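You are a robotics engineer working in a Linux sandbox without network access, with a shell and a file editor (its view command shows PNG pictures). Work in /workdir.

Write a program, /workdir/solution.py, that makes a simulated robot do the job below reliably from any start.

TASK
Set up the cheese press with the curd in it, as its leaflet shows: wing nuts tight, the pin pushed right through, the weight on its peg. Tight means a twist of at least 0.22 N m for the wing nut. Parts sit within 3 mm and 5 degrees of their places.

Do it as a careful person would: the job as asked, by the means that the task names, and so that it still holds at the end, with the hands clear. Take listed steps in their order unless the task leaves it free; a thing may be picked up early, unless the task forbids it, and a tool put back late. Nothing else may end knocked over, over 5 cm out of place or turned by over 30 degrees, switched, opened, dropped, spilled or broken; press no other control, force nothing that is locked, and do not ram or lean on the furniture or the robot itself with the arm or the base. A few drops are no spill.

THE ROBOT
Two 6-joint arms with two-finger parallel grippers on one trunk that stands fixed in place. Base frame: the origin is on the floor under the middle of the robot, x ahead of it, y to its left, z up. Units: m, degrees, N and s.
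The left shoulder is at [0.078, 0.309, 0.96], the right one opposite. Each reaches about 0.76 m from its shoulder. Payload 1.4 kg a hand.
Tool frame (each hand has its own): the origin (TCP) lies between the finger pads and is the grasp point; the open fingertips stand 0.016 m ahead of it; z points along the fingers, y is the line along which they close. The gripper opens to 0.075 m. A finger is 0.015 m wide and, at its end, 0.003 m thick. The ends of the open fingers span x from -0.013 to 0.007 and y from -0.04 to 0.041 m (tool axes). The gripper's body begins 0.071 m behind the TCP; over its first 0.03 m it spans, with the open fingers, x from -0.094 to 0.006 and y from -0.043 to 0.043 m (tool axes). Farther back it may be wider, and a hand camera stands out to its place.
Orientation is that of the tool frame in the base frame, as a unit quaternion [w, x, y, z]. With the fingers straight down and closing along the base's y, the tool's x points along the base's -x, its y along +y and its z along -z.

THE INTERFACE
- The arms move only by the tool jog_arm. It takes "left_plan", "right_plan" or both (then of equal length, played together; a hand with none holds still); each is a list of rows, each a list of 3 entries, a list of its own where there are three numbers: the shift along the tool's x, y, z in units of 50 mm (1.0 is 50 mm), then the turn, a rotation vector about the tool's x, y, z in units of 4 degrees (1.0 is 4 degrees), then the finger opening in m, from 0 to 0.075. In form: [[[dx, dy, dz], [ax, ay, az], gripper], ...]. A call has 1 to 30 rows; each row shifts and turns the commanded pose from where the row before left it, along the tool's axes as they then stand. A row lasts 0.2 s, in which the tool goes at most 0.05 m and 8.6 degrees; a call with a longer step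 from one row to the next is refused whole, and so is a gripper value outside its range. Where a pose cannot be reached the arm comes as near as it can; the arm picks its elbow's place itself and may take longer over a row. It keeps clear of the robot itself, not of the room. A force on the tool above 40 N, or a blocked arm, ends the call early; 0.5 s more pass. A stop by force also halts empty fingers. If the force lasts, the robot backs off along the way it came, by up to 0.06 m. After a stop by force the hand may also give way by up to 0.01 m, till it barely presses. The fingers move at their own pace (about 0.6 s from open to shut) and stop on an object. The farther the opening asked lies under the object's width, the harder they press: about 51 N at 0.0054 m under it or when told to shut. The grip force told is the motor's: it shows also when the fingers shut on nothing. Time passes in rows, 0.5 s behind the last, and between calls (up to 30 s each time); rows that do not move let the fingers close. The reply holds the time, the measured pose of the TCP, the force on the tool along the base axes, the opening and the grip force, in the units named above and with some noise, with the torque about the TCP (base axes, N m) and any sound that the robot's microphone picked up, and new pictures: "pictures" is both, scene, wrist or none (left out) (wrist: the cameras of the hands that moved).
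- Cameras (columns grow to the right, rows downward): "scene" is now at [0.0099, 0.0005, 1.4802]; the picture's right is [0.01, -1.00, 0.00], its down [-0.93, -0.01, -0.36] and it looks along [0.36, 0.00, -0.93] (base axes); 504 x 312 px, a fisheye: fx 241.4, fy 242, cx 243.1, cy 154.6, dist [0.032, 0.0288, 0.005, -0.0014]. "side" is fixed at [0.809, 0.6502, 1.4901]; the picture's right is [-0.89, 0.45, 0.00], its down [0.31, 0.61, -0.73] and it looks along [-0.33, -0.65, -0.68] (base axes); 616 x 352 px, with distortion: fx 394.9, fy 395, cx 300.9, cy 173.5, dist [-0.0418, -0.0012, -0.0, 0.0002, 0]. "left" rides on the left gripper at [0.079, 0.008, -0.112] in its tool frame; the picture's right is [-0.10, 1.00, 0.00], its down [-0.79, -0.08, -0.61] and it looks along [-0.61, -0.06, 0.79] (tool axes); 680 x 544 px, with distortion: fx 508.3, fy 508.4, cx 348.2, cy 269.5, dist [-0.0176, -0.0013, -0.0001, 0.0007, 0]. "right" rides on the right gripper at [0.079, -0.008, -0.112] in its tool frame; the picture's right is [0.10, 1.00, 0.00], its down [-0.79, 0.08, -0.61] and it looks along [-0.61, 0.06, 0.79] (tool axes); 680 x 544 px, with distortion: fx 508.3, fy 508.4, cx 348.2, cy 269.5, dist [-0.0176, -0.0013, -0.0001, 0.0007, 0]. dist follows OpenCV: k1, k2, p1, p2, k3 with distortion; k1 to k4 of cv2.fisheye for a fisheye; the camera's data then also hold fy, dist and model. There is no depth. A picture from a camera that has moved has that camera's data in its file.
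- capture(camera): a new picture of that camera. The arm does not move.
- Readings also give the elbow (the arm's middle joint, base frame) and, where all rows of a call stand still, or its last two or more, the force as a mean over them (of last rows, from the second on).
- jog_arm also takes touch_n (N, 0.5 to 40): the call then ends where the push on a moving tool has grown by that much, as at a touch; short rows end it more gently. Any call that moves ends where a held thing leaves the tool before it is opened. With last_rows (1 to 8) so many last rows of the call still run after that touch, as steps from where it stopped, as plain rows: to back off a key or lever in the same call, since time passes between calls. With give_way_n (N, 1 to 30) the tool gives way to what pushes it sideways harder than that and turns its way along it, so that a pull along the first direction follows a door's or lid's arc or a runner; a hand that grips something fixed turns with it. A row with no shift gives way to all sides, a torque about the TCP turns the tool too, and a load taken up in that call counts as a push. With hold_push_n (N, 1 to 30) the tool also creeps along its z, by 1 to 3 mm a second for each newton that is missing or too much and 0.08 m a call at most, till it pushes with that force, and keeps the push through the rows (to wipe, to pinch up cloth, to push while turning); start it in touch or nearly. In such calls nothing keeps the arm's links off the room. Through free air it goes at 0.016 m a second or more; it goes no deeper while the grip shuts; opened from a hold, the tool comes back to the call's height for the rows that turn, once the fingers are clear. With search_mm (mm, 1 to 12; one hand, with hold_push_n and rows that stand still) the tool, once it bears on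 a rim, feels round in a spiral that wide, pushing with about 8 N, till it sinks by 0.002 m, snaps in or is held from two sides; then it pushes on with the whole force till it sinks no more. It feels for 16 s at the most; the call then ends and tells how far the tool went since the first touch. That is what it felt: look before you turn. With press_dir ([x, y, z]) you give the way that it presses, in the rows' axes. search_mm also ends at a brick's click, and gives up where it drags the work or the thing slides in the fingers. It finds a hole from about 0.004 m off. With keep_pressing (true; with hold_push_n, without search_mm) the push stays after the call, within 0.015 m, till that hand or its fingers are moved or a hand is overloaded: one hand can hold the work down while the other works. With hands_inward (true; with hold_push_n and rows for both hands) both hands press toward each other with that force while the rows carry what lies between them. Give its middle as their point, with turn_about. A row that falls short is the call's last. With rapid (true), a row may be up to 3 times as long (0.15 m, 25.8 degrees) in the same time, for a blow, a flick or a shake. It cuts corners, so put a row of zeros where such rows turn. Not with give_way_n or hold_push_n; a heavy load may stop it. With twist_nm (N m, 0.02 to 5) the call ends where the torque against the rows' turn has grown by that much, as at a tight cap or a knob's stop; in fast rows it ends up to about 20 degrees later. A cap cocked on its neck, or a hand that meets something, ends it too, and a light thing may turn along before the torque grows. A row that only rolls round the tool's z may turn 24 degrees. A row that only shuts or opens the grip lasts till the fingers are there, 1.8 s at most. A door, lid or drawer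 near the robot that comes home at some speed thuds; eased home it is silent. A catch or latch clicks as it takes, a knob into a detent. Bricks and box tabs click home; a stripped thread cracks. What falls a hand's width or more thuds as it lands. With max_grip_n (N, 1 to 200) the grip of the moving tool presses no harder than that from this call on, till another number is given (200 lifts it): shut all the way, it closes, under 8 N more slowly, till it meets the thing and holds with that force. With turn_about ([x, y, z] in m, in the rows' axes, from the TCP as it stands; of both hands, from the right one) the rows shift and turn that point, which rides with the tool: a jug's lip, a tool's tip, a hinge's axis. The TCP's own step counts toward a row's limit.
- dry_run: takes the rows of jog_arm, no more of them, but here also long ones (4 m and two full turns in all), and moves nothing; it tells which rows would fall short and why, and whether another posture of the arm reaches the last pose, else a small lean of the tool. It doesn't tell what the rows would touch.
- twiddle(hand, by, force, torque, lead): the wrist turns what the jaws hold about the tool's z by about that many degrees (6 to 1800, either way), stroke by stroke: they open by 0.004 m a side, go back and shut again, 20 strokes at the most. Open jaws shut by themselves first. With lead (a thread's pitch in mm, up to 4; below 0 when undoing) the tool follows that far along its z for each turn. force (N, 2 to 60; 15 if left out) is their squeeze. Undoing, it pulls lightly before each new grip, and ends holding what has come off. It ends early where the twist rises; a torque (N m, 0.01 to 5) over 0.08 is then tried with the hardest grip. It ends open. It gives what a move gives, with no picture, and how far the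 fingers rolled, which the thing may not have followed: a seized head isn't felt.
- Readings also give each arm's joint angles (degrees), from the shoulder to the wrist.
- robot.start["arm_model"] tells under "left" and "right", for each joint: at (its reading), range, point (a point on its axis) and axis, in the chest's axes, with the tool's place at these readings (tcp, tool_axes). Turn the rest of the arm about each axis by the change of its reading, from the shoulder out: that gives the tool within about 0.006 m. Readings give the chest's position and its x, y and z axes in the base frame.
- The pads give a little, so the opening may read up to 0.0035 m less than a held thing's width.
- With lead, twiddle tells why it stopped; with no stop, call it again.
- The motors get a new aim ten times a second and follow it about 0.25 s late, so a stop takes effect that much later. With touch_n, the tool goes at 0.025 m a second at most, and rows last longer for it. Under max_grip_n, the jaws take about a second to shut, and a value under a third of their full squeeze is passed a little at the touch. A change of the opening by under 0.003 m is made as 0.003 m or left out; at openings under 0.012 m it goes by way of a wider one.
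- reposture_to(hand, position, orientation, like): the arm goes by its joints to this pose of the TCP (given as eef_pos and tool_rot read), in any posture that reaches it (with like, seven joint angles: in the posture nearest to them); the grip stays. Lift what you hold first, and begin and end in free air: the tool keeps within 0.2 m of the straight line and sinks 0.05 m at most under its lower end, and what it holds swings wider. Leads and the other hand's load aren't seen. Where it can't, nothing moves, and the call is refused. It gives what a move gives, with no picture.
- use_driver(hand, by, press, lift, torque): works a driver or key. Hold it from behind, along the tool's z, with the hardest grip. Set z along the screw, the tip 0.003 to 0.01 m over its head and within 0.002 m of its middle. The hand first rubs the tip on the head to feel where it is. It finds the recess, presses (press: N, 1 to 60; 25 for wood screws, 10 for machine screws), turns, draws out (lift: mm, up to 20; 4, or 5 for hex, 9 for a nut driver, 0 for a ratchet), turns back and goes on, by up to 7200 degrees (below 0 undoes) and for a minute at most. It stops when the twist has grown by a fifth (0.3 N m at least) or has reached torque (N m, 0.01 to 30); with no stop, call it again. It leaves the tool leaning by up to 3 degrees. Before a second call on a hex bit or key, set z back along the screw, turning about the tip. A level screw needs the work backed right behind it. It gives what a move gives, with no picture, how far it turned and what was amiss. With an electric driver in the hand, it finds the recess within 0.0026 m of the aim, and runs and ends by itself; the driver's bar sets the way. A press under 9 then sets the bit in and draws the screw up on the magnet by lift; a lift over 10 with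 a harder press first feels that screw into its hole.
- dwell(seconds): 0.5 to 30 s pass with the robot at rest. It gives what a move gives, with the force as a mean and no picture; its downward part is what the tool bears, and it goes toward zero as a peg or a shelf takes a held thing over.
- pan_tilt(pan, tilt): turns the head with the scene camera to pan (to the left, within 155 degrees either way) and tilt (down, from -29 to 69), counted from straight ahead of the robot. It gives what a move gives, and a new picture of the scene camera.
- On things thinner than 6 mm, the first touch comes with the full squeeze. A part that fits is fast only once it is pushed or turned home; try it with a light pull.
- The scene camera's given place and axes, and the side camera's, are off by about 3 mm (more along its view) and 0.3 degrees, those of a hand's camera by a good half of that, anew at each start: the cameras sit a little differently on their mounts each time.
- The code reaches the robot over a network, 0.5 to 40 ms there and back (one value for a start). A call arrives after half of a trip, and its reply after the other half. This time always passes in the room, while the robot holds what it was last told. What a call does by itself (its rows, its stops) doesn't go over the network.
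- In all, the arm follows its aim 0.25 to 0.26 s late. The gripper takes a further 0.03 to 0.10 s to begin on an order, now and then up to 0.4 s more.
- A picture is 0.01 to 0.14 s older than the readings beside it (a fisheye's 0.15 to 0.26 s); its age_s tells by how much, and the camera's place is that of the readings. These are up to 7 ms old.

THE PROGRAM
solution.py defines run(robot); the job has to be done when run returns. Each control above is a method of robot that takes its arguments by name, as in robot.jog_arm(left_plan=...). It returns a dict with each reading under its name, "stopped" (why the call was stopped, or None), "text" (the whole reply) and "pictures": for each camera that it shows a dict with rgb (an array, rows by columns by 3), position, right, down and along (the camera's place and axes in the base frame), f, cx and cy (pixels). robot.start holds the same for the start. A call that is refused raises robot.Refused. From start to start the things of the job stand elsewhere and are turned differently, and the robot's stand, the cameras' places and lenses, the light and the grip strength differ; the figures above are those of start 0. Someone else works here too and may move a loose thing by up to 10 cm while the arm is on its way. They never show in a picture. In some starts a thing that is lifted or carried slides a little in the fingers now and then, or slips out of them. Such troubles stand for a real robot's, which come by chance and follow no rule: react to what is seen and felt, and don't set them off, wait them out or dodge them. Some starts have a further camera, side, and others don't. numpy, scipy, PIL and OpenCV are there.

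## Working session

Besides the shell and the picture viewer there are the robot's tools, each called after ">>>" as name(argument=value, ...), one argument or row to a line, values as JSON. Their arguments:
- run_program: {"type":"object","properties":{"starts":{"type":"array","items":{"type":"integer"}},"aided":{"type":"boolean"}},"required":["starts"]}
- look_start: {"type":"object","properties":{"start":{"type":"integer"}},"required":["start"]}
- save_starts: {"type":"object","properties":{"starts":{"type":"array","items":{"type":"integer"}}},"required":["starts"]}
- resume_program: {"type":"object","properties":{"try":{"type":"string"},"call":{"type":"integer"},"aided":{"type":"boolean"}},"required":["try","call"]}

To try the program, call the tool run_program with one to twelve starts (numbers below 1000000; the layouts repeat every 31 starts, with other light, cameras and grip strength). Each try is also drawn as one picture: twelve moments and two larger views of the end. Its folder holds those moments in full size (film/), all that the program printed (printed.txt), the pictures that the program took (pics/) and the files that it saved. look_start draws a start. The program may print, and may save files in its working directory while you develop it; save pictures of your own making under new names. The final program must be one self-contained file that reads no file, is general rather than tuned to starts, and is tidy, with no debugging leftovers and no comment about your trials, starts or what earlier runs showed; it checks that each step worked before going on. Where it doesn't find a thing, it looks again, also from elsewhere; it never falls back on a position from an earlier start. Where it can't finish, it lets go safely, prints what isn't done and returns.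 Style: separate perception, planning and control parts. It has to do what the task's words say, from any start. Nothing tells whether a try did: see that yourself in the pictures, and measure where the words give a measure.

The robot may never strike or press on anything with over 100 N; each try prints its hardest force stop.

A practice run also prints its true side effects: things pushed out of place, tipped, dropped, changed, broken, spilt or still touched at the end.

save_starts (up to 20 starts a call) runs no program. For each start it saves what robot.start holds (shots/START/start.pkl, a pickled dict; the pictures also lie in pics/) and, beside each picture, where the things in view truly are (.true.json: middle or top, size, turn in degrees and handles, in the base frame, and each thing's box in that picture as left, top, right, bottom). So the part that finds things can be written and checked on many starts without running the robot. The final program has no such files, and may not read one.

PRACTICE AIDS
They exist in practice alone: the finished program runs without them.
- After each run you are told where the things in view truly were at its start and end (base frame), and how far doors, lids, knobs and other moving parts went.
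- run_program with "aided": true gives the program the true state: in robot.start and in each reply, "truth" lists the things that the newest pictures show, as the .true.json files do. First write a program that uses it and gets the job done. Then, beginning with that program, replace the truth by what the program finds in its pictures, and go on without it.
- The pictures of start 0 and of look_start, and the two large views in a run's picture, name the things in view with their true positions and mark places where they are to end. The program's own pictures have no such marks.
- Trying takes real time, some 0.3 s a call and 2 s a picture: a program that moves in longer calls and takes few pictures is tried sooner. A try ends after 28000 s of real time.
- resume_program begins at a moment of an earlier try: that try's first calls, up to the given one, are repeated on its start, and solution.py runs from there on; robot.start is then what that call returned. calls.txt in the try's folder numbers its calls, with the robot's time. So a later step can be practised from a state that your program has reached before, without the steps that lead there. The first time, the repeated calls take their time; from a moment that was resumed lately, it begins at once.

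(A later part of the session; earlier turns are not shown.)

View /workdir/tmp/a.png

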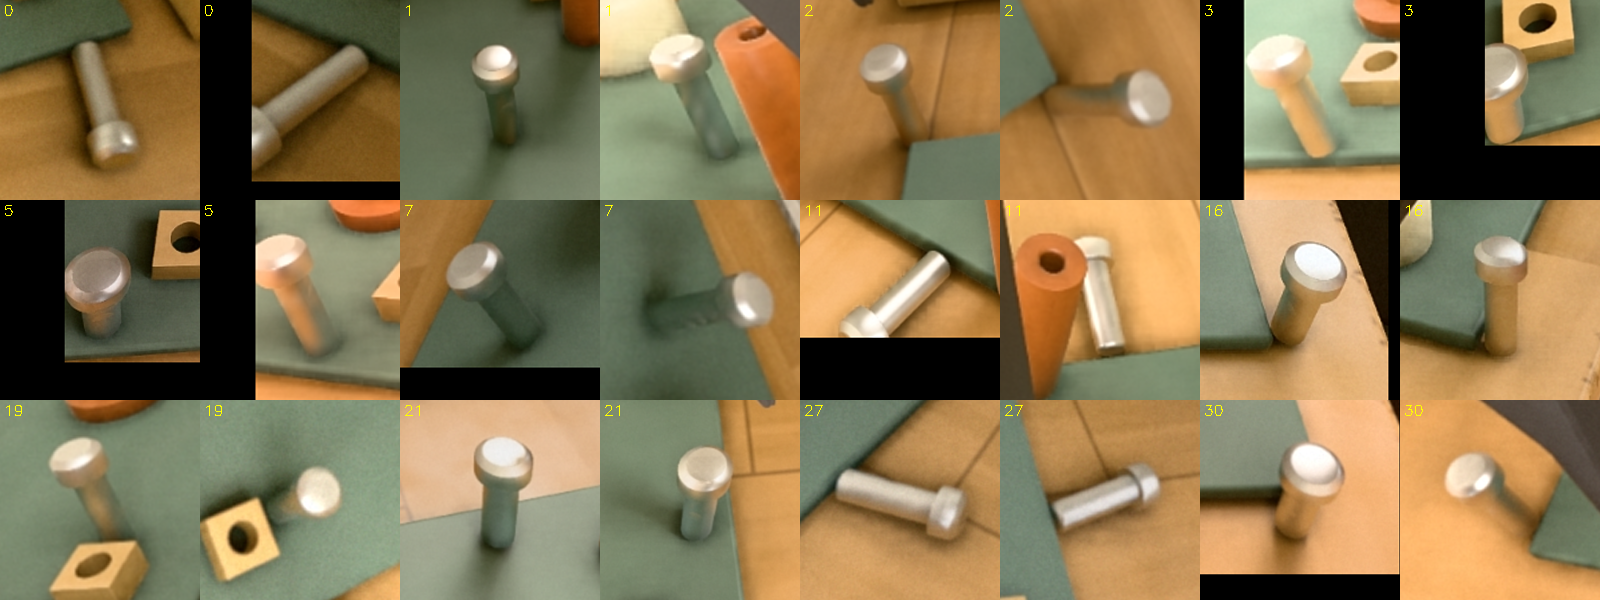

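```bash
cd /workdir && cat dev/x_ctl.py; ls runs; ls runs/012_start*/ runs/011_start*/ | head -40; ls -t tmp | head -30
```

```text
import pickle, time
def run(robot):
    rig = Rig(robot); rng = np.random.default_rng(0); h = 'left'; a = rig.arms[h]; out = []; pics = []
    PARK = np.array([20, 2, 98, 75, 90, 0]) * DEG
    rig.travel(rig.arms['right'], [PARK])
    def cmd(seq, still=1, **k):
        rows = []
        for q in seq: rows += a.rows_to(q, 1)
        return rig.send(a, rows + a.still(still), **k)
    def state(): return {h: (b.posture.read.copy(), b.heading.copy(), b.gap) for h, b in rig.arms.items()}
    P = [a.chain.solve(pose_of(tool_axes(y * DEG, p * DEG), t)) for t, y, p in (([0.42, 0.12, 0.95], -25, 15), ([0.50, -0.02, 0.95], -30, 30))]
    play = np.array([0.42, 1.35, 1.15, 1.0, 0.8, 0.9]) * DEG
    def dither(q, amp, n, hold, end):
        s = np.array([1, 1, -1, 1, 1, 1])
        return [q + s * play * f * (-1) ** i for i, f in enumerate(np.linspace(amp, end, n)) for _ in range(hold)] + [q]
    cmd([P[0]]); cmd(dither(P[0], 2, 10, 2, 0.5)); out.append(('before', a.command.copy(), a.posture.read.copy()))
    r = cmd([P[0] + np.array([3, -3, 0, 0, 0, 0]) * DEG], touch_n=0.5)
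    cmd([P[0]]); cmd(dither(P[0], 2, 10, 2, 0.5)); out.append(('after', a.command.copy(), a.posture.read.copy()))
    for pi, q0 in enumerate(P):
        for var in ((2, 10, 2, 0.5), (1.5, 6, 2, 0.6), (3, 10, 1, 1), (2, 8, 1, 0.8), (4, 16, 1, 0.8)):
            for k in range(6):
                q = q0 + rng.uniform(-1, 1, 6) * DEG
                cmd(dither(q, *var), 0); out.append(((pi, var), a.command.copy(), a.posture.read.copy()))
    q0 = P[0]
    for j in (0, 3, 4, 5, 2):
        cmd([q0]); cmd(dither(q0, 2, 10, 2, 0.5))
        amp = play[j] + 0.9 * DEG
        for v in np.r_[0.5, np.linspace(1, -1, 9), np.linspace(-1, 1, 9)[1:], 0]:
            cmd([q0 + np.eye(6)[j] * v * amp], 2)
            pics.append((j, a.command.copy(), robot.capture(camera=h)['pictures'][h], state()))
    pickle.dump((robot.start, out, pics), open('ctl.pkl', 'wb'))
003_start4
004_start4
005_start4
006_start4
007_start4
008_start13
008_start25
008_start4
009_start4
010_start0
010_start1
010_start11
010_start16
010_start19
010_start2
010_start21
010_start27
010_start3
010_start30
010_start5
010_start7
011_start16
011_start5
012_start16
012_start5
runs/011_start16/:
calls.txt
film
film.png
pics
printed.txt
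solution.py

runs/011_start5/:
calls.txt
film
film.png
pics
printed.txt
solution.py

runs/012_start16/:
calls.txt
ctl.pkl
film
film.png
pics
printed.txt
solution.py

runs/012_start5/:
calls.txt
ctl.pkl
film
film.png
pics
printed.txt
solution.py
a.png
q1.py
fnd30.pkl
o2
fnd7.pkl
o1
fnd27.pkl
fnd5.pkl
fnd3.pkl
fnd21.pkl
fnd2.pkl
fnd19.pkl
fnd1.pkl
fnd16.pkl
fnd0.pkl
fnd11.pkl
p19.py
p18.py
p17.py
p16.py
p15.py
col.pkl
p14.py
p13.py
cal30.pkl
cal7.pkl
cal27.pkl
cal5.pkl
cal21.pkl
cal3.pkl
```

```bash
cd /workdir/tmp && cat > q2.py <<'E'
from sv import *
for s in (5,16):
    start,out,pics=pickle.load(open(f'../runs/012_start{s}/ctl.pkl','rb'))
    for j in (0,3,4,2):
        r=[(c[j],st['left'][0][j]) for jj,c,p,st in pics if jj==j]; r=np.array(r)/DEG; r-=r[:,0].mean()
        print(s,j,'cmd ',r[:,0]); print(s,j,'read',r[:,1]);
E
python3 q2.py
```

```text
5 0 cmd  [ 0.56  1.22  0.89  0.56  0.23 -0.1  -0.43 -0.76 -1.09 -1.42 -1.09 -0.76 -0.43 -0.1   0.23  0.56  0.89  1.22 -0.1 ]
5 0 read [-0.07  0.6   0.57  0.43  0.33  0.07 -0.2  -0.49 -0.84 -1.2  -1.12 -1.02 -0.85 -0.71 -0.29  0.05  0.36  0.64  0.06]
5 3 cmd  [ 0.8   1.75  1.27  0.8   0.32 -0.15 -0.62 -1.1  -1.58 -2.05 -1.58 -1.1  -0.62 -0.15  0.32  0.8   1.27  1.75 -0.15]
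5 3 read [-0.41  0.48  0.45  0.45  0.5   0.23  0.08 -0.52 -0.69 -1.4  -1.66 -1.5  -1.5  -1.22 -0.83 -0.51  0.22  0.46  0.19]
5 4 cmd  [ 0.72  1.57  1.14  0.72  0.29 -0.13 -0.56 -0.98 -1.41 -1.83 -1.41 -0.98 -0.56 -0.13  0.29  0.72  1.14  1.57 -0.13]
5 4 read [-0.07  0.67  0.66  0.67  0.54  0.56  0.18 -0.03 -0.74 -0.73 -0.75 -0.74 -0.63 -0.64 -0.39 -0.42  0.33  0.57  0.34]
5 2 cmd  [ 0.86  1.89  1.38  0.86  0.35 -0.16 -0.67 -1.19 -1.7  -2.21 -1.7  -1.19 -0.67 -0.16  0.35  0.86  1.38  1.89 -0.16]
5 2 read [ 0.47  1.13  1.27  1.24  1.21  0.79  0.55 -0.18 -0.39 -1.33 -1.16 -1.28 -1.18 -0.61 -0.52  0.06  0.96  1.    0.79]
16 0 cmd  [ 0.56  1.22  0.89  0.56  0.23 -0.1  -0.43 -0.76 -1.09 -1.42 -1.09 -0.76 -0.43 -0.1   0.23  0.56  0.89  1.22 -0.1 ]
16 0 read [ 0.34  0.94  0.91  0.74  0.64  0.4   0.01 -0.23 -0.55 -0.88 -0.79 -0.65 -0.54 -0.51 -0.01  0.34  0.54  0.87  0.28]
16 3 cmd  [ 0.8   1.75  1.28  0.8   0.33 -0.15 -0.62 -1.1  -1.57 -2.05 -1.57 -1.1  -0.62 -0.15  0.33  0.8   1.28  1.75 -0.15]
16 3 read [-0.46  0.67  0.64  0.64  0.65  0.49  0.49 -0.18 -1.03 -1.05 -1.03 -1.06 -1.06 -1.05 -0.89 -0.56  0.34  1.14  1.  ]
16 4 cmd  [ 0.72  1.57  1.14  0.72  0.29 -0.13 -0.56 -0.98 -1.41 -1.83 -1.41 -0.98 -0.56 -0.13  0.29  0.72  1.14  1.57 -0.13]
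16 4 read [ 0.09  0.91  0.76  0.78  0.66  0.42  0.08 -0.05 -0.6  -1.08 -1.09 -0.99 -0.86 -0.88 -0.51  0.1   0.43  0.89  0.69]
16 2 cmd  [ 0.86  1.89  1.38  0.86  0.35 -0.16 -0.67 -1.19 -1.7  -2.21 -1.7  -1.19 -0.67 -0.16  0.35  0.86  1.38  1.89 -0.16]
16 2 read [ 0.74  1.55  1.51  1.48  1.47  1.38  0.42  0.43 -0.04 -1.09 -1.06 -1.03 -0.68 -0.39 -0.25  0.16  0.97  1.92  1.88]
```

```bash
cd /workdir && cat > src/70_rig.py <<'E'


# ======================================================================================
# Control
# ======================================================================================

class Arm:
    """Turns wanted joint angles into rows.

    Friction keeps each joint behind its command. A glide leads the command by that much; a sway
    rocks it to and fro, so that the joint comes to rest in the middle.
    """

    STIFFNESS = np.array([80, 80, 80, 10, 10, 10.0])
    ROCK = np.array([1, 1, -1, 1, 1, 1])

    def __init__(self, start, hand):
        self.hand, self.limb = hand, Limb(start, hand)
        self.chain, self.reckoned = self.limb.chain, self.limb.reckoned
        self.lead = np.array([0.42, 1.35, 1.15, 1.0, 0.8, 0.9]) * DEG
        self.droop, self.heading = np.array([0, 0, -0.4, 0, 0, 0]) * DEG, np.zeros(6)
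        self.opening, self.burden, self.posture = WIDE_OPEN, 0, None
        self.note(start)
        self.rest_command()

    def note(self, reading):
        read = self.reckoned.solve(read_tool(reading, self.hand))
        told = np.array(reading[self.hand + "_joint angles"])[Chain.JOINTS] * DEG
        read = read if np.abs(read - told).max() < DEG else told
        last, self.gap = self.posture, reading[self.hand + "_finger_gap"]
        self.posture = Posture(self.limb, read, self.heading, self.gap)
        if last:
            self.posture.error.value = last.error.value * np.exp(-effort(last.read, read) / 1.5)

    def rest_command(self):
        """After a stop the robot's command is where the arm stands."""
        self.command = self.posture.read.copy()
        self.command_pose = self.reckoned.tool(self.command)

    def joints(self):
        return self.posture.joints()

    def tool(self):
        return self.posture.pose()

    def exerting(self, joints, force, at, torque=(0, 0, 0)):
        """The extra lead with which the arm exerts a force at a point, and a torque."""
        return self.chain.screws(joints).T @ np.r_[force, np.cross(at, force) + torque] / self.STIFFNESS

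    def centre_for(self, joints):
        """The command that would hold these true angles if there were no friction."""
        self.aim = joints - self.limb.bend(joints, self.heading) - self.posture.error.value
        return self.aim + self.droop + self.exerting(joints, Z * self.burden, self.chain.tool(joints)[:3, 3])

    def rows_to(self, command, least=1):
        """Rows from the present command to a new one."""
        command, count = command.clip(*(self.chain.limits + [0.01, -0.01]).T), least
        while True:
            poses = self.reckoned.tool(np.linspace(self.command, command, count + 1))
            poses[0] = self.command_pose
            steps = inverse(poses[:-1]) @ poses[1:]
            shifts, turns = steps[:, :3, 3], rotation_vector(steps)
            size = max(norm(shifts).max() / 0.048, norm(turns).max() / (8.3 * DEG))
            if size <= 1:
                break
            count = max(count + 1, int(count * size))
        self.command, self.command_pose = command, poses[-1]
        return [[(s / 0.05).tolist(), (t / (4 * DEG)).tolist(), self.opening] for s, t in zip(shifts, turns)]

    def glide_rows(self, path, extras=None):
        """Rows through true joint angles; extras are added to the lead."""
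        rows, reached = [], self.joints()
        for joints, extra in zip(path, np.zeros(len(path)) if extras is None else extras):
            self.heading = np.clip((joints - reached) / (0.1 * DEG), -1, 1)
            rows += self.rows_to(self.centre_for(joints) + self.lead * self.heading + extra)
            reached = joints
        return rows

    def sway_rows(self, path, sizes, extra=0):
        """Rows that rock about each posture of the path in turn, by so many times the lead."""
        rows, self.heading = [], np.zeros(6)
        for beat, (joints, size) in enumerate(zip(path, sizes)):
            rows += self.rows_to(self.centre_for(joints) + extra + (-1) ** beat * size * self.ROCK * self.lead)
            rows += self.still(1)
        return rows + self.rows_to(self.centre_for(path[-1]) + extra)

    def learn(self, share):
        """After a move through free air, what a joint still lags goes into its droop and lead."""
        lag = np.clip(self.aim - self.posture.read, -2 * DEG, 2 * DEG)
        self.droop = self.droop + share * lag
        self.lead = np.clip(self.lead + 0.1 * lag * self.heading, 0.2 * DEG, 2.2 * DEG)

    def still(self, count):
        return [[[0, 0, 0], [0, 0, 0], self.opening]] * count


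class Rig:
    """The robot's calls, with the latest readings kept in the arms."""

    def __init__(self, robot):
        self.robot, self.reading = robot, robot.start
        self.arms = {hand: Arm(robot.start, hand) for hand in HANDS}
        self.lenses = {hand: Lens(robot.start["pictures"][hand]) for hand in HANDS}

    def postures(self):
        return {hand: arm.posture for hand, arm in self.arms.items()}

    def note(self, reading):
        self.reading = reading
        for arm in self.arms.values():
            arm.note(reading)

    def send(self, arm, rows, **options):
        """Plays the rows; False if the robot ended them early."""
        for first in range(0, len(rows), 30):
            self.note(self.robot.jog_arm(**{arm.hand + "_plan": rows[first:first + 30]}, pictures="none", **options))
            if self.reading["stopped"] or "out of reach" in self.reading["text"]:
                arm.rest_command()
                return False
        return True

    def glide(self, arm, path, extras=None, **options):
        return self.send(arm, arm.glide_rows(path, extras) + arm.still(1), **options)

    def sway(self, arm, path, sizes, extra=0):
        return self.send(arm, arm.sway_rows(path, sizes, extra))

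    def travel(self, arm, stops):
        """A long move through free air, which slows down at its end."""
        last = stops[-2] if len(stops) > 1 else arm.joints()
        ease = min(0.5, 0.04 / (effort(last, stops[-1]) + 1e-9))
        done = self.glide(arm, [*stops[:-1], stops[-1] + (last - stops[-1]) * ease, stops[-1]])
        if done:
            arm.learn(0.3)
        return done

    def settle(self, arm, joints):
        """Comes to rest on a posture near by, in free air."""
        if self.sway(arm, [joints] * 10, np.linspace(2, 0.5, 10)):
            arm.learn(0.8)

    def look(self, hand):
        picture = self.robot.capture(camera=hand)["pictures"][hand]
        return View(picture, self.arms[hand].limb.camera, self.postures())

    def look_from_head(self, pan=0, tilt=62):
        self.note(self.robot.pan_tilt(pan=pan, tilt=tilt))
        self.note(self.robot.dwell(seconds=0.5))
        picture = self.robot.capture(camera="scene")["pictures"]["scene"]
        return View(picture, Frame(read_camera(picture), spread_of(4, 0.35)), self.postures())
E
cat > dev/x_survey.py <<'E'


import pickle, time
PARK = np.array([-22, 4, 98, 75, 90, 0]) * DEG
class Blind:
    things = []
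    def room_distance(self, P):
        return np.minimum(np.minimum(P[..., 2] - 0.90, P[..., 1] + 0.53), 0.62 + 0.25 * (P[..., 2] - 0.74) - P[..., 0])
def run(robot):
    rig = Rig(robot); log = []; sc = Scene({h: a.limb for h, a in rig.arms.items()})
    def state(): return {h: (a.posture.read.copy(), a.heading.copy(), a.gap) for h, a in rig.arms.items()}
    def go(h, q, room):
        a = rig.arms[h]; r = Space(room, h, rig.postures()).route(a.joints(), q, hand_probes(WIDE_OPEN))
        if r is None: print('no route', h); return False
        ok = rig.travel(a, r)
        if not ok: print(h, np.round(q / DEG), rig.reading['text'][:200])
        return ok
    for h in HANDS: go(h, PARK, Blind())
    rig.note(robot.pan_tilt(pan=0, tilt=62)); robot.dwell(seconds=0.5)
    pic = robot.capture(camera='scene')['pictures']['scene']; log.append(('scene', pic, state()))
    try: sc.learn_table(View(pic, Frame(read_camera(pic), spread_of(4, 0.35)), rig.postures()))
    except Trouble: print('no boards')
    class Room:
        things = []
        def room_distance(self, P): return np.minimum(sc.room_distance(P), P[..., 2] - 0.90)
    cells = sc.cells(0.03); cells = np.c_[cells, np.full(len(cells), 0.76)]
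    mid = np.mean([b.middle()[1] for b in sc.things]) if len(sc.things) == 2 else -0.08
    for h, side in (("left", 1), ("right", -1)):
        a = rig.arms[h]; own = cells[((cells[:, 1] - mid) * side > -0.12) & (cells[:, 0] < 0.77)]
        for q in survey_postures(Space(Room(), h, rig.postures()), rig.lenses[h], own, a.joints(), 8, sc.rng):
            if go(h, q, Room()): log.append((h, robot.capture(camera=h)['pictures'][h], state()))
        go(h, PARK, Room())
    pickle.dump((robot.start, log, []), open('survey.pkl', 'wb'))
    print('t', rig.reading['t'], 'cpu', round(time.process_time()))
E
./build.sh dev/x_survey.py && mkdir -p tmp/f && cd tmp/f && export OMP_NUM_THREADS=1 OPENBLAS_NUM_THREADS=1 && python3 -c "
import sys; sys.path[:0]=['/workdir/dev','/workdir']
from fake import Fake; import solution
solution.run(Fake(4))"
```

```text
t 55.40000000000019 cpu 2
```

>>> run_program(
  starts=[4,6,8,9,12,14,15,18,20,26,28,29],
)

```text
start 4: the program ran to its end; ended at 59 s after 39 calls; force stops 0; side effects: none; picture: runs/013_start4/film.png
truly, at the start (base frame, m): cheese press base middle [0.49, -0.005, 0.817], turned -176.0 degrees; whey dish middle [0.581, 0.387, 0.759], turned -115.0 degrees; cheese mould middle [0.597, 0.222, 0.776], turned 178.0 degrees; cheese curd middle [0.362, 0.333, 0.77], turned 171.0 degrees; round follower middle [0.478, 0.298, 0.763], turned 4.0 degrees; press pillar middle [0.464, 0.22, 0.796], turned 134.0 degrees; press pillar middle [0.37, 0.244, 0.796], turned 19.0 degrees; press bridge middle [0.48, -0.3, 0.78], turned -90.0 degrees; press plunger middle [0.33, 0.22, 0.769], turned 5.0 degrees; press lever middle [0.559, -0.222, 0.769], turned 73.0 degrees; pivot pin middle [0.297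, -0.233, 0.758], turned 77.0 degrees; iron weight middle [0.296, -0.445, 0.76], turned 89.0 degrees; wing nut middle [0.39, -0.197, 0.759], turned 88.0 degrees; wing nut middle [0.424, -0.271, 0.759], turned -47.0 degrees; lever board middle [0.445, -0.3, 0.745], turned -90.0 degrees; curd board middle [0.491, 0.306, 0.753], turned -82.0 degrees
truly, at the end (base frame, m): cheese press base middle [0.49, -0.005, 0.817], turned -176.0 degrees; whey dish middle [0.581, 0.387, 0.759], turned -115.0 degrees; cheese mould middle [0.597, 0.222, 0.776], turned 178.0 degrees; cheese curd middle [0.362, 0.333, 0.77], turned 171.0 degrees; round follower middle [0.478, 0.298, 0.763], turned 4.0 degrees; press pillar middle [0.464, 0.22, 0.796], turned 134.0 degrees; press pillar middle [0.37, 0.244, 0.796], turned 19.0 degrees; press bridge middle [0.48, -0.3, 0.78], turned -90.0 degrees; press plunger middle [0.33, 0.22, 0.769], turned 5.0 degrees; press lever middle [0.559, -0.222, 0.769], turned 73.0 degrees; pivot pin middle [0.297, -0.233, 0.758], turned 77.0 degrees; iron weight middle [0.296, -0.445, 0.76], turned 89.0 degrees; wing nut middle [0.39, -0.197, 0.759], turned 88.0 degrees; wing nut middle [0.424, -0.271, 0.759], turned -47.0 degrees; lever board middle [0.445, -0.3, 0.745], turned -90.0 degrees; curd board middle [0.491, 0.306, 0.753], turned -82.0 degrees
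t 58.6 cpu 3

start 6: the program ran to its end; ended at 54 s after 39 calls; force stops 0; side effects: none; picture: runs/013_start6/film.png
truly, at the start (base frame, m): cheese press base middle [0.589, 0.02, 0.817], turned -15.0 degrees; whey dish middle [0.7, 0.464, 0.759], turned -150.0 degrees; cheese mould middle [0.691, 0.278, 0.776], turned -53.0 degrees; cheese curd middle [0.526, 0.458, 0.77], turned -131.0 degrees; round follower middle [0.59, 0.26, 0.763], turned -73.0 degrees; press pillar middle [0.426, 0.399, 0.796], turned -21.0 degrees; press pillar middle [0.457, 0.303, 0.796], turned -171.0 degrees; press bridge middle [0.552, -0.39, 0.78], turned -94.0 degrees; press plunger middle [0.468, 0.211, 0.769], turned 81.0 degrees; press lever middle [0.682, -0.363, 0.769], turned -52.0 degrees; pivot pin middle [0.385, -0.212, 0.748], turned -3.0 degrees; iron weight middle [0.464, -0.431, 0.76], turned -125.0 degrees; wing nut middle [0.536, -0.166, 0.759], turned 25.0 degrees; wing nut middle [0.497, -0.315, 0.759], turned -57.0 degrees; lever board middle [0.549, -0.297, 0.745], turned -97.0 degrees; curd board middle [0.575, 0.362, 0.753], turned -84.0 degrees
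truly, at the end (base frame, m): cheese press base middle [0.589, 0.02, 0.817], turned -15.0 degrees; whey dish middle [0.7, 0.464, 0.759], turned -150.0 degrees; cheese mould middle [0.691, 0.278, 0.776], turned -53.0 degrees; cheese curd middle [0.526, 0.458, 0.77], turned -131.0 degrees; round follower middle [0.59, 0.26, 0.763], turned -73.0 degrees; press pillar middle [0.426, 0.399, 0.796], turned -21.0 degrees; press pillar middle [0.457, 0.303, 0.796], turned -171.0 degrees; press bridge middle [0.552, -0.39, 0.78], turned -94.0 degrees; press plunger middle [0.468, 0.211, 0.769], turned 81.0 degrees; press lever middle [0.682, -0.363, 0.769], turned -52.0 degrees; pivot pin middle [0.385, -0.212, 0.748], turned -3.0 degrees; iron weight middle [0.464, -0.431, 0.76], turned -125.0 degrees; wing nut middle [0.536, -0.166, 0.759], turned 25.0 degrees; wing nut middle [0.497, -0.315, 0.759], turned -57.0 degrees; lever board middle [0.549, -0.297, 0.745], turned -97.0 degrees; curd board middle [0.575, 0.362, 0.753], turned -84.0 degrees
t 54.1 cpu 3

start 8: the program ran to its end; ended at 57 s after 39 calls; force stops 0; side effects: none; picture: runs/013_start8/film.png
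truly, at the start (base frame, m): cheese press base middle [0.505, -0.01, 0.817], turned -157.0 degrees; whey dish middle [0.66, 0.327, 0.759], turned 140.0 degrees; cheese mould middle [0.612, 0.204, 0.776], turned 94.0 degrees; cheese curd middle [0.475, 0.337, 0.77], turned 118.0 degrees; round follower middle [0.457, 0.229, 0.763], turned -101.0 degrees; press pillar middle [0.342, 0.312, 0.796], turned 60.0 degrees; press pillar middle [0.402, 0.435, 0.796], turned 28.0 degrees; press bridge middle [0.551, -0.419, 0.78], turned -81.0 degrees; press plunger middle [0.478, 0.458, 0.779], turned 166.0 degrees; press lever middle [0.644, -0.178, 0.759], turned -8.0 degrees; pivot pin middle [0.377, -0.225, 0.758], turned -118.0 degrees; iron weight middle [0.353, -0.348, 0.764], turned -116.0 degrees; wing nut middle [0.481, -0.203, 0.759], turned -98.0 degrees; wing nut middle [0.498, -0.269, 0.759], turned 55.0 degrees; lever board middle [0.513, -0.299, 0.745], turned -98.0 degrees; curd board middle [0.495, 0.327, 0.753], turned -101.0 degrees
truly, at the end (base frame, m): cheese press base middle [0.505, -0.01, 0.817], turned -157.0 degrees; whey dish middle [0.66, 0.327, 0.759], turned 140.0 degrees; cheese mould middle [0.612, 0.204, 0.776], turned 94.0 degrees; cheese curd middle [0.475, 0.337, 0.77], turned 118.0 degrees; round follower middle [0.457, 0.229, 0.763], turned -101.0 degrees; press pillar middle [0.342, 0.312, 0.796], turned 60.0 degrees; press pillar middle [0.402, 0.435, 0.796], turned 28.0 degrees; press bridge middle [0.551, -0.419, 0.78], turned -81.0 degrees; press plunger middle [0.478, 0.458, 0.779], turned 166.0 degrees; press lever middle [0.644, -0.178, 0.759], turned -8.0 degrees; pivot pin middle [0.377, -0.225, 0.758], turned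 -118.0 degrees; iron weight middle [0.353, -0.348, 0.764], turned -116.0 degrees; wing nut middle [0.481, -0.203, 0.759], turned -98.0 degrees; wing nut middle [0.498, -0.269, 0.759], turned 55.0 degrees; curd board middle [0.495, 0.327, 0.753], turned -101.0 degrees; lever board middle [0.513, -0.299, 0.745], turned -98.0 degrees
t 56.6 cpu 3

start 9: the program ran to its end; ended at 53 s after 39 calls; force stops 0; side effects: none; picture: runs/013_start9/film.png
truly, at the start (base frame, m): cheese press base middle [0.582, -0.101, 0.817], turned 6.0 degrees; whey dish middle [0.692, 0.351, 0.759], turned -62.0 degrees; cheese mould middle [0.621, 0.19, 0.776], turned -91.0 degrees; cheese curd middle [0.519, 0.21, 0.77], turned 16.0 degrees; round follower middle [0.403, 0.251, 0.763], turned -143.0 degrees; press pillar middle [0.51, 0.103, 0.796], turned -88.0 degrees; press pillar middle [0.414, 0.423, 0.753], turned 180.0 degrees; press bridge middle [0.557, -0.524, 0.78], turned -114.0 degrees; press plunger middle [0.404, 0.09, 0.769], turned 93.0 degrees; press lever middle [0.687, -0.352, 0.769], turned -107.0 degrees; pivot pin middle [0.365, -0.374, 0.748], turned -177.0 degrees; iron weight middle [0.436, -0.505, 0.761], turned -9.0 degrees; wing nut middle [0.533, -0.258, 0.759], turned 169.0 degrees; wing nut middle [0.537, -0.386, 0.759], turned 84.0 degrees; lever board middle [0.554, -0.393, 0.745], turned -107.0 degrees; curd board middle [0.545, 0.23, 0.753], turned -90.0 degrees
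truly, at the end (base frame, m): cheese press base middle [0.582, -0.101, 0.817], turned 6.0 degrees; whey dish middle [0.692, 0.351, 0.759], turned -62.0 degrees; cheese mould middle [0.621, 0.19, 0.776], turned -91.0 degrees; cheese curd middle [0.519, 0.21, 0.77], turned 16.0 degrees; round follower middle [0.403, 0.251, 0.763], turned -143.0 degrees; press pillar middle [0.51, 0.103, 0.796], turned -88.0 degrees; press pillar middle [0.414, 0.423, 0.753], turned 180.0 degrees; press bridge middle [0.557, -0.524, 0.78], turned -114.0 degrees; press plunger middle [0.404, 0.09, 0.769], turned 93.0 degrees; press lever middle [0.687, -0.352, 0.769], turned -107.0 degrees; pivot pin middle [0.365, -0.374, 0.748], turned -177.0 degrees; iron weight middle [0.436, -0.505, 0.761], turned -9.0 degrees; wing nut middle [0.533, -0.258, 0.759], turned 169.0 degrees; wing nut middle [0.537, -0.386, 0.759], turned 84.0 degrees; lever board middle [0.554, -0.393, 0.745], turned -107.0 degrees; curd board middle [0.545, 0.23, 0.753], turned -90.0 degrees
t 52.7 cpu 3

start 12: the program ran to its end; ended at 50 s after 39 calls; force stops 0; side effects: none; picture: runs/013_start12/film.png
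truly, at the start (base frame, m): cheese press base middle [0.555, -0.014, 0.817], turned -13.0 degrees; whey dish middle [0.581, 0.413, 0.759], turned -17.0 degrees; cheese mould middle [0.657, 0.149, 0.773], turned 30.0 degrees; cheese curd middle [0.447, 0.239, 0.77], turned 150.0 degrees; round follower middle [0.343, 0.29, 0.763], turned -122.0 degrees; press pillar middle [0.468, 0.462, 0.753], turned 10.0 degrees; press pillar middle [0.482, 0.137, 0.796], turned -157.0 degrees; press bridge middle [0.589, -0.411, 0.78], turned -173.0 degrees; press plunger middle [0.44, 0.335, 0.779], turned -6.0 degrees; press lever middle [0.602, -0.251, 0.769], turned 81.0 degrees; pivot pin middle [0.321, -0.407, 0.748], turned 154.0 degrees; iron weight middle [0.386, -0.431, 0.764], turned 6.0 degrees; wing nut middle [0.444, -0.267, 0.759], turned -84.0 degrees; wing nut middle [0.444, -0.362, 0.759], turned 105.0 degrees; lever board middle [0.499, -0.351, 0.745], turned -84.0 degrees; curd board middle [0.491, 0.268, 0.753], turned -81.0 degrees
truly, at the end (base frame, m): cheese press base middle [0.555, -0.014, 0.817], turned -13.0 degrees; whey dish middle [0.581, 0.413, 0.759], turned -17.0 degrees; cheese mould middle [0.657, 0.149, 0.773], turned 30.0 degrees; cheese curd middle [0.447, 0.239, 0.77], turned 150.0 degrees; round follower middle [0.343, 0.29, 0.763], turned -122.0 degrees; press pillar middle [0.468, 0.462, 0.753], turned 10.0 degrees; press pillar middle [0.482, 0.137, 0.796], turned -157.0 degrees; press bridge middle [0.589, -0.411, 0.78], turned -173.0 degrees; press plunger middle [0.44, 0.335, 0.779], turned -6.0 degrees; press lever middle [0.602, -0.251, 0.769], turned 81.0 degrees; pivot pin middle [0.321, -0.407, 0.748], turned 154.0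 degrees; iron weight middle [0.386, -0.431, 0.764], turned 6.0 degrees; wing nut middle [0.444, -0.267, 0.759], turned -84.0 degrees; wing nut middle [0.444, -0.362, 0.759], turned 105.0 degrees; lever board middle [0.499, -0.351, 0.745], turned -84.0 degrees; curd board middle [0.491, 0.268, 0.753], turned -81.0 degrees
t 50.3 cpu 3

start 14: the program ran to its end; ended at 60 s after 39 calls; force stops 0; side effects: none; picture: runs/013_start14/film.png
truly, at the start (base frame, m): cheese press base middle [0.474, 0.053, 0.817], turned -6.0 degrees; whey dish middle [0.664, 0.383, 0.759], turned 93.0 degrees; cheese mould middle [0.599, 0.25, 0.776], turned -138.0 degrees; cheese curd middle [0.527, 0.378, 0.77], turned 106.0 degrees; round follower middle [0.383, 0.268, 0.763], turned 18.0 degrees; press pillar middle [0.404, 0.427, 0.796], turned 30.0 degrees; press pillar middle [0.476, 0.501, 0.753], turned 7.0 degrees; press bridge middle [0.567, -0.283, 0.78], turned 109.0 degrees; press plunger middle [0.417, 0.371, 0.779], turned 131.0 degrees; press lever middle [0.667, -0.276, 0.769], turned -69.0 degrees; pivot pin middle [0.373, -0.303, 0.758], turned 61.0 degrees; iron weight middle [0.444, -0.312, 0.764], turned -78.0 degrees; wing nut middle [0.461, -0.176, 0.759], turned -153.0 degrees; curd board middle [0.521, 0.324, 0.753], turned -78.0 degrees; lever board middle [0.517, -0.225, 0.745], turned -78.0 degrees
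truly, at the end (base frame, m): cheese press base middle [0.474, 0.053, 0.817], turned -6.0 degrees; whey dish middle [0.664, 0.383, 0.759], turned 93.0 degrees; cheese mould middle [0.599, 0.25, 0.776], turned -138.0 degrees; cheese curd middle [0.527, 0.378, 0.77], turned 106.0 degrees; round follower middle [0.383, 0.268, 0.763], turned 18.0 degrees; press pillar middle [0.404, 0.427, 0.796], turned 30.0 degrees; press pillar middle [0.476, 0.501, 0.753], turned 7.0 degrees; press bridge middle [0.567, -0.283, 0.78], turned 109.0 degrees; press plunger middle [0.417, 0.371, 0.779], turned 131.0 degrees; press lever middle [0.667, -0.276, 0.769], turned -69.0 degrees; pivot pin middle [0.373, -0.303, 0.758], turned 61.0 degrees; iron weight middle [0.444, -0.312, 0.764], turned -78.0 degrees; wing nut middle [0.461, -0.176, 0.759], turned -153.0 degrees; wing nut middle [0.484, -0.249, 0.759], turned -68.0 degrees; curd board middle [0.521, 0.324, 0.753], turned -78.0 degrees; lever board middle [0.517, -0.225, 0.745], turned -78.0 degrees
t 59.7 cpu 3

start 15: the program ran to its end; ended at 61 s after 39 calls; force stops 0; side effects: none; picture: runs/013_start15/film.png
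truly, at the start (base frame, m): cheese press base middle [0.453, 0.054, 0.817], turned -156.0 degrees; whey dish middle [0.554, 0.466, 0.759], turned -50.0 degrees; cheese mould middle [0.535, 0.323, 0.776], turned -66.0 degrees; cheese curd middle [0.413, 0.38, 0.77], turned 170.0 degrees; round follower middle [0.301, 0.351, 0.763], turned -34.0 degrees; press pillar middle [0.407, 0.273, 0.796], turned 155.0 degrees; press pillar middle [0.599, 0.353, 0.796], turned 92.0 degrees; press bridge middle [0.516, -0.332, 0.78], turned -103.0 degrees; press plunger middle [0.348, 0.292, 0.779], turned 97.0 degrees; press lever middle [0.573, -0.433, 0.769], turned 86.0 degrees; pivot pin middle [0.36, -0.304, 0.758], turned -131.0 degrees; iron weight middle [0.336, -0.431, 0.762], turned 139.0 degrees; wing nut middle [0.46, -0.173, 0.752], turned -125.0 degrees; wing nut middle [0.414, -0.229, 0.759], turned 65.0 degrees; curd board middle [0.439, 0.357, 0.753], turned -82.0 degrees; lever board middle [0.482, -0.324, 0.745], turned -103.0 degrees
truly, at the end (base frame, m): cheese press base middle [0.453, 0.054, 0.817], turned -156.0 degrees; whey dish middle [0.554, 0.466, 0.759], turned -50.0 degrees; cheese mould middle [0.535, 0.323, 0.776], turned -66.0 degrees; cheese curd middle [0.413, 0.38, 0.77], turned 170.0 degrees; round follower middle [0.301, 0.351, 0.763], turned -34.0 degrees; press pillar middle [0.407, 0.273, 0.796], turned 155.0 degrees; press pillar middle [0.599, 0.353, 0.796], turned 92.0 degrees; press bridge middle [0.516, -0.332, 0.78], turned -103.0 degrees; press plunger middle [0.348, 0.292, 0.779], turned 97.0 degrees; press lever middle [0.573, -0.433, 0.769], turned 86.0 degrees; pivot pin middle [0.36, -0.304, 0.758], turned -131.0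 degrees; iron weight middle [0.336, -0.431, 0.762], turned 139.0 degrees; wing nut middle [0.46, -0.173, 0.752], turned -125.0 degrees; wing nut middle [0.414, -0.229, 0.759], turned 65.0 degrees; curd board middle [0.439, 0.357, 0.753], turned -82.0 degrees; lever board middle [0.482, -0.324, 0.745], turned -103.0 degrees
t 61.1 cpu 3

start 18: the program ran to its end; ended at 58 s after 39 calls; force stops 0; side effects: none; picture: runs/013_start18/film.png
truly, at the start (base frame, m): cheese press base middle [0.542, -0.213, 0.817], turned 18.0 degrees; whey dish middle [0.592, 0.168, 0.759], turned -2.0 degrees; cheese mould middle [0.588, 0.028, 0.776], turned 3.0 degrees; cheese curd middle [0.44, 0.224, 0.77], turned -81.0 degrees; round follower middle [0.319, 0.213, 0.759], turned -84.0 degrees; press pillar middle [0.494, -0.013, 0.786], turned 144.0 degrees; press pillar middle [0.419, -0.014, 0.786], turned 25.0 degrees; press bridge middle [0.538, -0.524, 0.78], turned -96.0 degrees; press plunger middle [0.493, 0.041, 0.779], turned 93.0 degrees; press lever middle [0.644, -0.597, 0.769], turned 100.0 degrees; pivot pin middle [0.408, -0.484, 0.758], turned 108.0 degrees; iron weight middle [0.385, -0.631, 0.764], turned -117.0 degrees; wing nut middle [0.473, -0.376, 0.752], turned 103.0 degrees; wing nut middle [0.44, -0.545, 0.759], turned 12.0 degrees; lever board middle [0.503, -0.521, 0.745], turned -96.0 degrees; curd board middle [0.495, 0.13, 0.753], turned -90.0 degrees
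truly, at the end (base frame, m): cheese press base middle [0.542, -0.213, 0.817], turned 18.0 degrees; whey dish middle [0.592, 0.168, 0.759], turned -2.0 degrees; cheese mould middle [0.588, 0.028, 0.776], turned 3.0 degrees; cheese curd middle [0.44, 0.224, 0.77], turned -81.0 degrees; round follower middle [0.319, 0.213, 0.759], turned -84.0 degrees; press pillar middle [0.494, -0.013, 0.786], turned 144.0 degrees; press pillar middle [0.419, -0.014, 0.786], turned 25.0 degrees; press bridge middle [0.538, -0.524, 0.78], turned -96.0 degrees; press plunger middle [0.493, 0.041, 0.779], turned 93.0 degrees; press lever middle [0.644, -0.597, 0.769], turned 100.0 degrees; pivot pin middle [0.408, -0.484, 0.758], turned 108.0 degrees; iron weight middle [0.385, -0.631, 0.764], turned -117.0 degrees; wing nut middle [0.473, -0.376, 0.752], turned 103.0 degrees; wing nut middle [0.44, -0.545, 0.759], turned 12.0 degrees; lever board middle [0.503, -0.521, 0.745], turned -96.0 degrees; curd board middle [0.495, 0.13, 0.753], turned -90.0 degrees
t 58.5 cpu 3

start 20: the program ran to its end; ended at 57 s after 39 calls; force stops 0; side effects: none; picture: runs/013_start20/film.png
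truly, at the start (base frame, m): cheese press base middle [0.467, -0.09, 0.817], turned -83.0 degrees; whey dish middle [0.553, 0.352, 0.759], turned -133.0 degrees; cheese mould middle [0.615, 0.11, 0.776], turned -95.0 degrees; cheese curd middle [0.425, 0.222, 0.77], turned -110.0 degrees; round follower middle [0.507, 0.234, 0.763], turned -7.0 degrees; press pillar middle [0.737, 0.244, 0.753], turned -91.0 degrees; press pillar middle [0.379, 0.348, 0.796], turned 179.0 degrees; press bridge middle [0.58, -0.42, 0.78], turned -94.0 degrees; press plunger middle [0.578, 0.187, 0.779], turned -106.0 degrees; press lever middle [0.706, -0.409, 0.769], turned 126.0 degrees; pivot pin middle [0.442, -0.411, 0.758], turned -14.0 degrees; iron weight middle [0.4, -0.534, 0.764], turned -176.0 degrees; wing nut middle [0.487, -0.297, 0.759], turned 51.0 degrees; wing nut middle [0.533, -0.408, 0.759], turned 112.0 degrees; lever board middle [0.545, -0.417, 0.745], turned -94.0 degrees; curd board middle [0.527, 0.223, 0.753], turned -90.0 degrees
truly, at the end (base frame, m): cheese press base middle [0.467, -0.09, 0.817], turned -83.0 degrees; whey dish middle [0.553, 0.352, 0.759], turned -133.0 degrees; cheese mould middle [0.615, 0.11, 0.776], turned -95.0 degrees; cheese curd middle [0.425, 0.222, 0.77], turned -110.0 degrees; round follower middle [0.507, 0.234, 0.763], turned -7.0 degrees; press pillar middle [0.737, 0.244, 0.753], turned -91.0 degrees; press pillar middle [0.379, 0.348, 0.796], turned 179.0 degrees; press bridge middle [0.58, -0.42, 0.78], turned -94.0 degrees; press plunger middle [0.578, 0.187, 0.779], turned -106.0 degrees; press lever middle [0.706, -0.409, 0.769], turned 126.0 degrees; pivot pin middle [0.442, -0.411, 0.758], turned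 -14.0 degrees; iron weight middle [0.4, -0.534, 0.764], turned -176.0 degrees; wing nut middle [0.487, -0.297, 0.759], turned 51.0 degrees; wing nut middle [0.533, -0.408, 0.759], turned 112.0 degrees; lever board middle [0.545, -0.417, 0.745], turned -94.0 degrees; curd board middle [0.527, 0.223, 0.753], turned -90.0 degrees
t 57.2 cpu 3

start 26: the program ran to its end; ended at 52 s after 39 calls; force stops 0; side effects: none; picture: runs/013_start26/film.png
truly, at the start (base frame, m): cheese press base middle [0.432, -0.168, 0.817], turned -100.0 degrees; whey dish middle [0.602, 0.262, 0.759], turned -99.0 degrees; cheese mould middle [0.558, 0.112, 0.776], turned 84.0 degrees; cheese curd middle [0.489, 0.245, 0.77], turned 2.0 degrees; round follower middle [0.412, 0.058, 0.763], turned 151.0 degrees; press pillar middle [0.438, 0.131, 0.796], turned -101.0 degrees; press pillar middle [0.308, 0.217, 0.796], turned 172.0 degrees; press bridge middle [0.5, -0.509, 0.78], turned -77.0 degrees; press plunger middle [0.387, 0.245, 0.779], turned -84.0 degrees; press lever middle [0.61, -0.365, 0.767], turned 84.0 degrees; pivot pin middle [0.396, -0.556, 0.758], turned 11.0 degrees; iron weight middle [0.37, -0.638, 0.764], turned -177.0 degrees; wing nut middle [0.423, -0.371, 0.748], turned -171.0 degrees; wing nut middle [0.41, -0.471, 0.759], turned 87.0 degrees; curd board middle [0.444, 0.165, 0.753], turned -99.0 degrees; lever board middle [0.465, -0.516, 0.745], turned -77.0 degrees
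truly, at the end (base frame, m): cheese press base middle [0.432, -0.168, 0.817], turned -100.0 degrees; whey dish middle [0.602, 0.262, 0.759], turned -99.0 degrees; cheese mould middle [0.558, 0.112, 0.776], turned 84.0 degrees; cheese curd middle [0.489, 0.245, 0.77], turned 2.0 degrees; round follower middle [0.412, 0.058, 0.763], turned 151.0 degrees; press pillar middle [0.438, 0.131, 0.796], turned -101.0 degrees; press pillar middle [0.308, 0.217, 0.796], turned 172.0 degrees; press bridge middle [0.5, -0.509, 0.78], turned -77.0 degrees; press plunger middle [0.387, 0.245, 0.779], turned -84.0 degrees; press lever middle [0.61, -0.365, 0.767], turned 84.0 degrees; pivot pin middle [0.396, -0.556, 0.758], turned 11.0 degrees; iron weight middle [0.37, -0.638, 0.764], turned -177.0 degrees; wing nut middle [0.423, -0.371, 0.748], turned -171.0 degrees; wing nut middle [0.41, -0.471, 0.759], turned 87.0 degrees; lever board middle [0.465, -0.516, 0.745], turned -77.0 degrees; curd board middle [0.444, 0.165, 0.753], turned -99.0 degrees
t 52.4 cpu 3

start 28: the program ran to its end; ended at 54 s after 39 calls; force stops 0; side effects: none; picture: runs/013_start28/film.png
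truly, at the start (base frame, m): cheese press base middle [0.529, -0.019, 0.817], turned 150.0 degrees; whey dish middle [0.617, 0.46, 0.758], turned 126.0 degrees; cheese mould middle [0.642, 0.213, 0.776], turned -57.0 degrees; cheese curd middle [0.373, 0.384, 0.77], turned 123.0 degrees; round follower middle [0.437, 0.255, 0.763], turned 89.0 degrees; press pillar middle [0.557, 0.289, 0.796], turned -84.0 degrees; press pillar middle [0.495, 0.472, 0.786], turned -152.0 degrees; press bridge middle [0.564, -0.292, 0.78], turned -108.0 degrees; press plunger middle [0.361, 0.281, 0.779], turned 89.0 degrees; press lever middle [0.692, -0.302, 0.747], turned 89.0 degrees; pivot pin middle [0.373, -0.273, 0.758], turned 150.0 degrees; iron weight middle [0.388, -0.357, 0.764], turned -15.0 degrees; wing nut middle [0.433, -0.216, 0.759], turned 179.0 degrees; wing nut middle [0.46, -0.316, 0.759], turned -88.0 degrees; curd board middle [0.491, 0.327, 0.753], turned -90.0 degrees; lever board middle [0.505, -0.332, 0.745], turned -88.0 degrees
truly, at the end (base frame, m): cheese press base middle [0.529, -0.019, 0.817], turned 150.0 degrees; whey dish middle [0.617, 0.46, 0.758], turned 126.0 degrees; cheese mould middle [0.642, 0.213, 0.776], turned -57.0 degrees; cheese curd middle [0.373, 0.384, 0.77], turned 123.0 degrees; round follower middle [0.437, 0.255, 0.763], turned 89.0 degrees; press pillar middle [0.557, 0.289, 0.796], turned -84.0 degrees; press pillar middle [0.495, 0.472, 0.786], turned -152.0 degrees; press bridge middle [0.564, -0.292, 0.78], turned -108.0 degrees; press plunger middle [0.361, 0.281, 0.779], turned 89.0 degrees; press lever middle [0.692, -0.302, 0.747], turned 89.0 degrees; pivot pin middle [0.373, -0.273, 0.758], turned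 150.0 degrees; iron weight middle [0.388, -0.357, 0.764], turned -15.0 degrees; wing nut middle [0.433, -0.216, 0.759], turned 179.0 degrees; wing nut middle [0.46, -0.316, 0.759], turned -88.0 degrees; curd board middle [0.491, 0.327, 0.753], turned -90.0 degrees; lever board middle [0.505, -0.332, 0.745], turned -88.0 degrees
t 54.5 cpu 3

start 29: the program ran to its end; ended at 58 s after 39 calls; force stops 0; side effects: none; picture: runs/013_start29/film.png
truly, at the start (base frame, m): cheese press base middle [0.509, -0.081, 0.817], turned -154.0 degrees; whey dish middle [0.678, 0.372, 0.757], turned -4.0 degrees; cheese mould middle [0.602, 0.136, 0.776], turned -128.0 degrees; cheese curd middle [0.54, 0.23, 0.77], turned 95.0 degrees; round follower middle [0.504, 0.116, 0.763], turned 111.0 degrees; press pillar middle [0.689, 0.106, 0.796], turned -127.0 degrees; press pillar middle [0.396, 0.427, 0.753], turned -1.0 degrees; press bridge middle [0.597, -0.459, 0.78], turned 96.0 degrees; press plunger middle [0.482, 0.395, 0.749], turned 173.0 degrees; press lever middle [0.729, -0.277, 0.764], turned 84.0 degrees; pivot pin middle [0.391, -0.316, 0.753], turned -124.0 degrees; iron weight middle [0.461, -0.47, 0.764], turned -90.0 degrees; wing nut middle [0.504, -0.258, 0.752], turned -107.0 degrees; wing nut middle [0.506, -0.381, 0.759], turned -90.0 degrees; lever board middle [0.551, -0.399, 0.745], turned -90.0 degrees; curd board middle [0.545, 0.23, 0.753], turned -90.0 degrees
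truly, at the end (base frame, m): cheese press base middle [0.509, -0.081, 0.817], turned -154.0 degrees; whey dish middle [0.678, 0.372, 0.757], turned -4.0 degrees; cheese mould middle [0.602, 0.136, 0.776], turned -128.0 degrees; cheese curd middle [0.54, 0.23, 0.77], turned 95.0 degrees; round follower middle [0.504, 0.116, 0.763], turned 111.0 degrees; press pillar middle [0.689, 0.106, 0.796], turned -127.0 degrees; press pillar middle [0.396, 0.427, 0.753], turned -1.0 degrees; press bridge middle [0.597, -0.459, 0.78], turned 96.0 degrees; press plunger middle [0.482, 0.395, 0.749], turned 173.0 degrees; press lever middle [0.729, -0.277, 0.764], turned 84.0 degrees; pivot pin middle [0.391, -0.316, 0.753], turned -124.0 degrees; iron weight middle [0.461, -0.47, 0.764], turned -90.0 degrees; wing nut middle [0.504, -0.258, 0.752], turned -107.0 degrees; wing nut middle [0.506, -0.381, 0.759], turned -90.0 degrees; lever board middle [0.551, -0.399, 0.745], turned -90.0 degrees; curd board middle [0.545, 0.23, 0.753], turned -90.0 degrees
t 57.8 cpu 3
```

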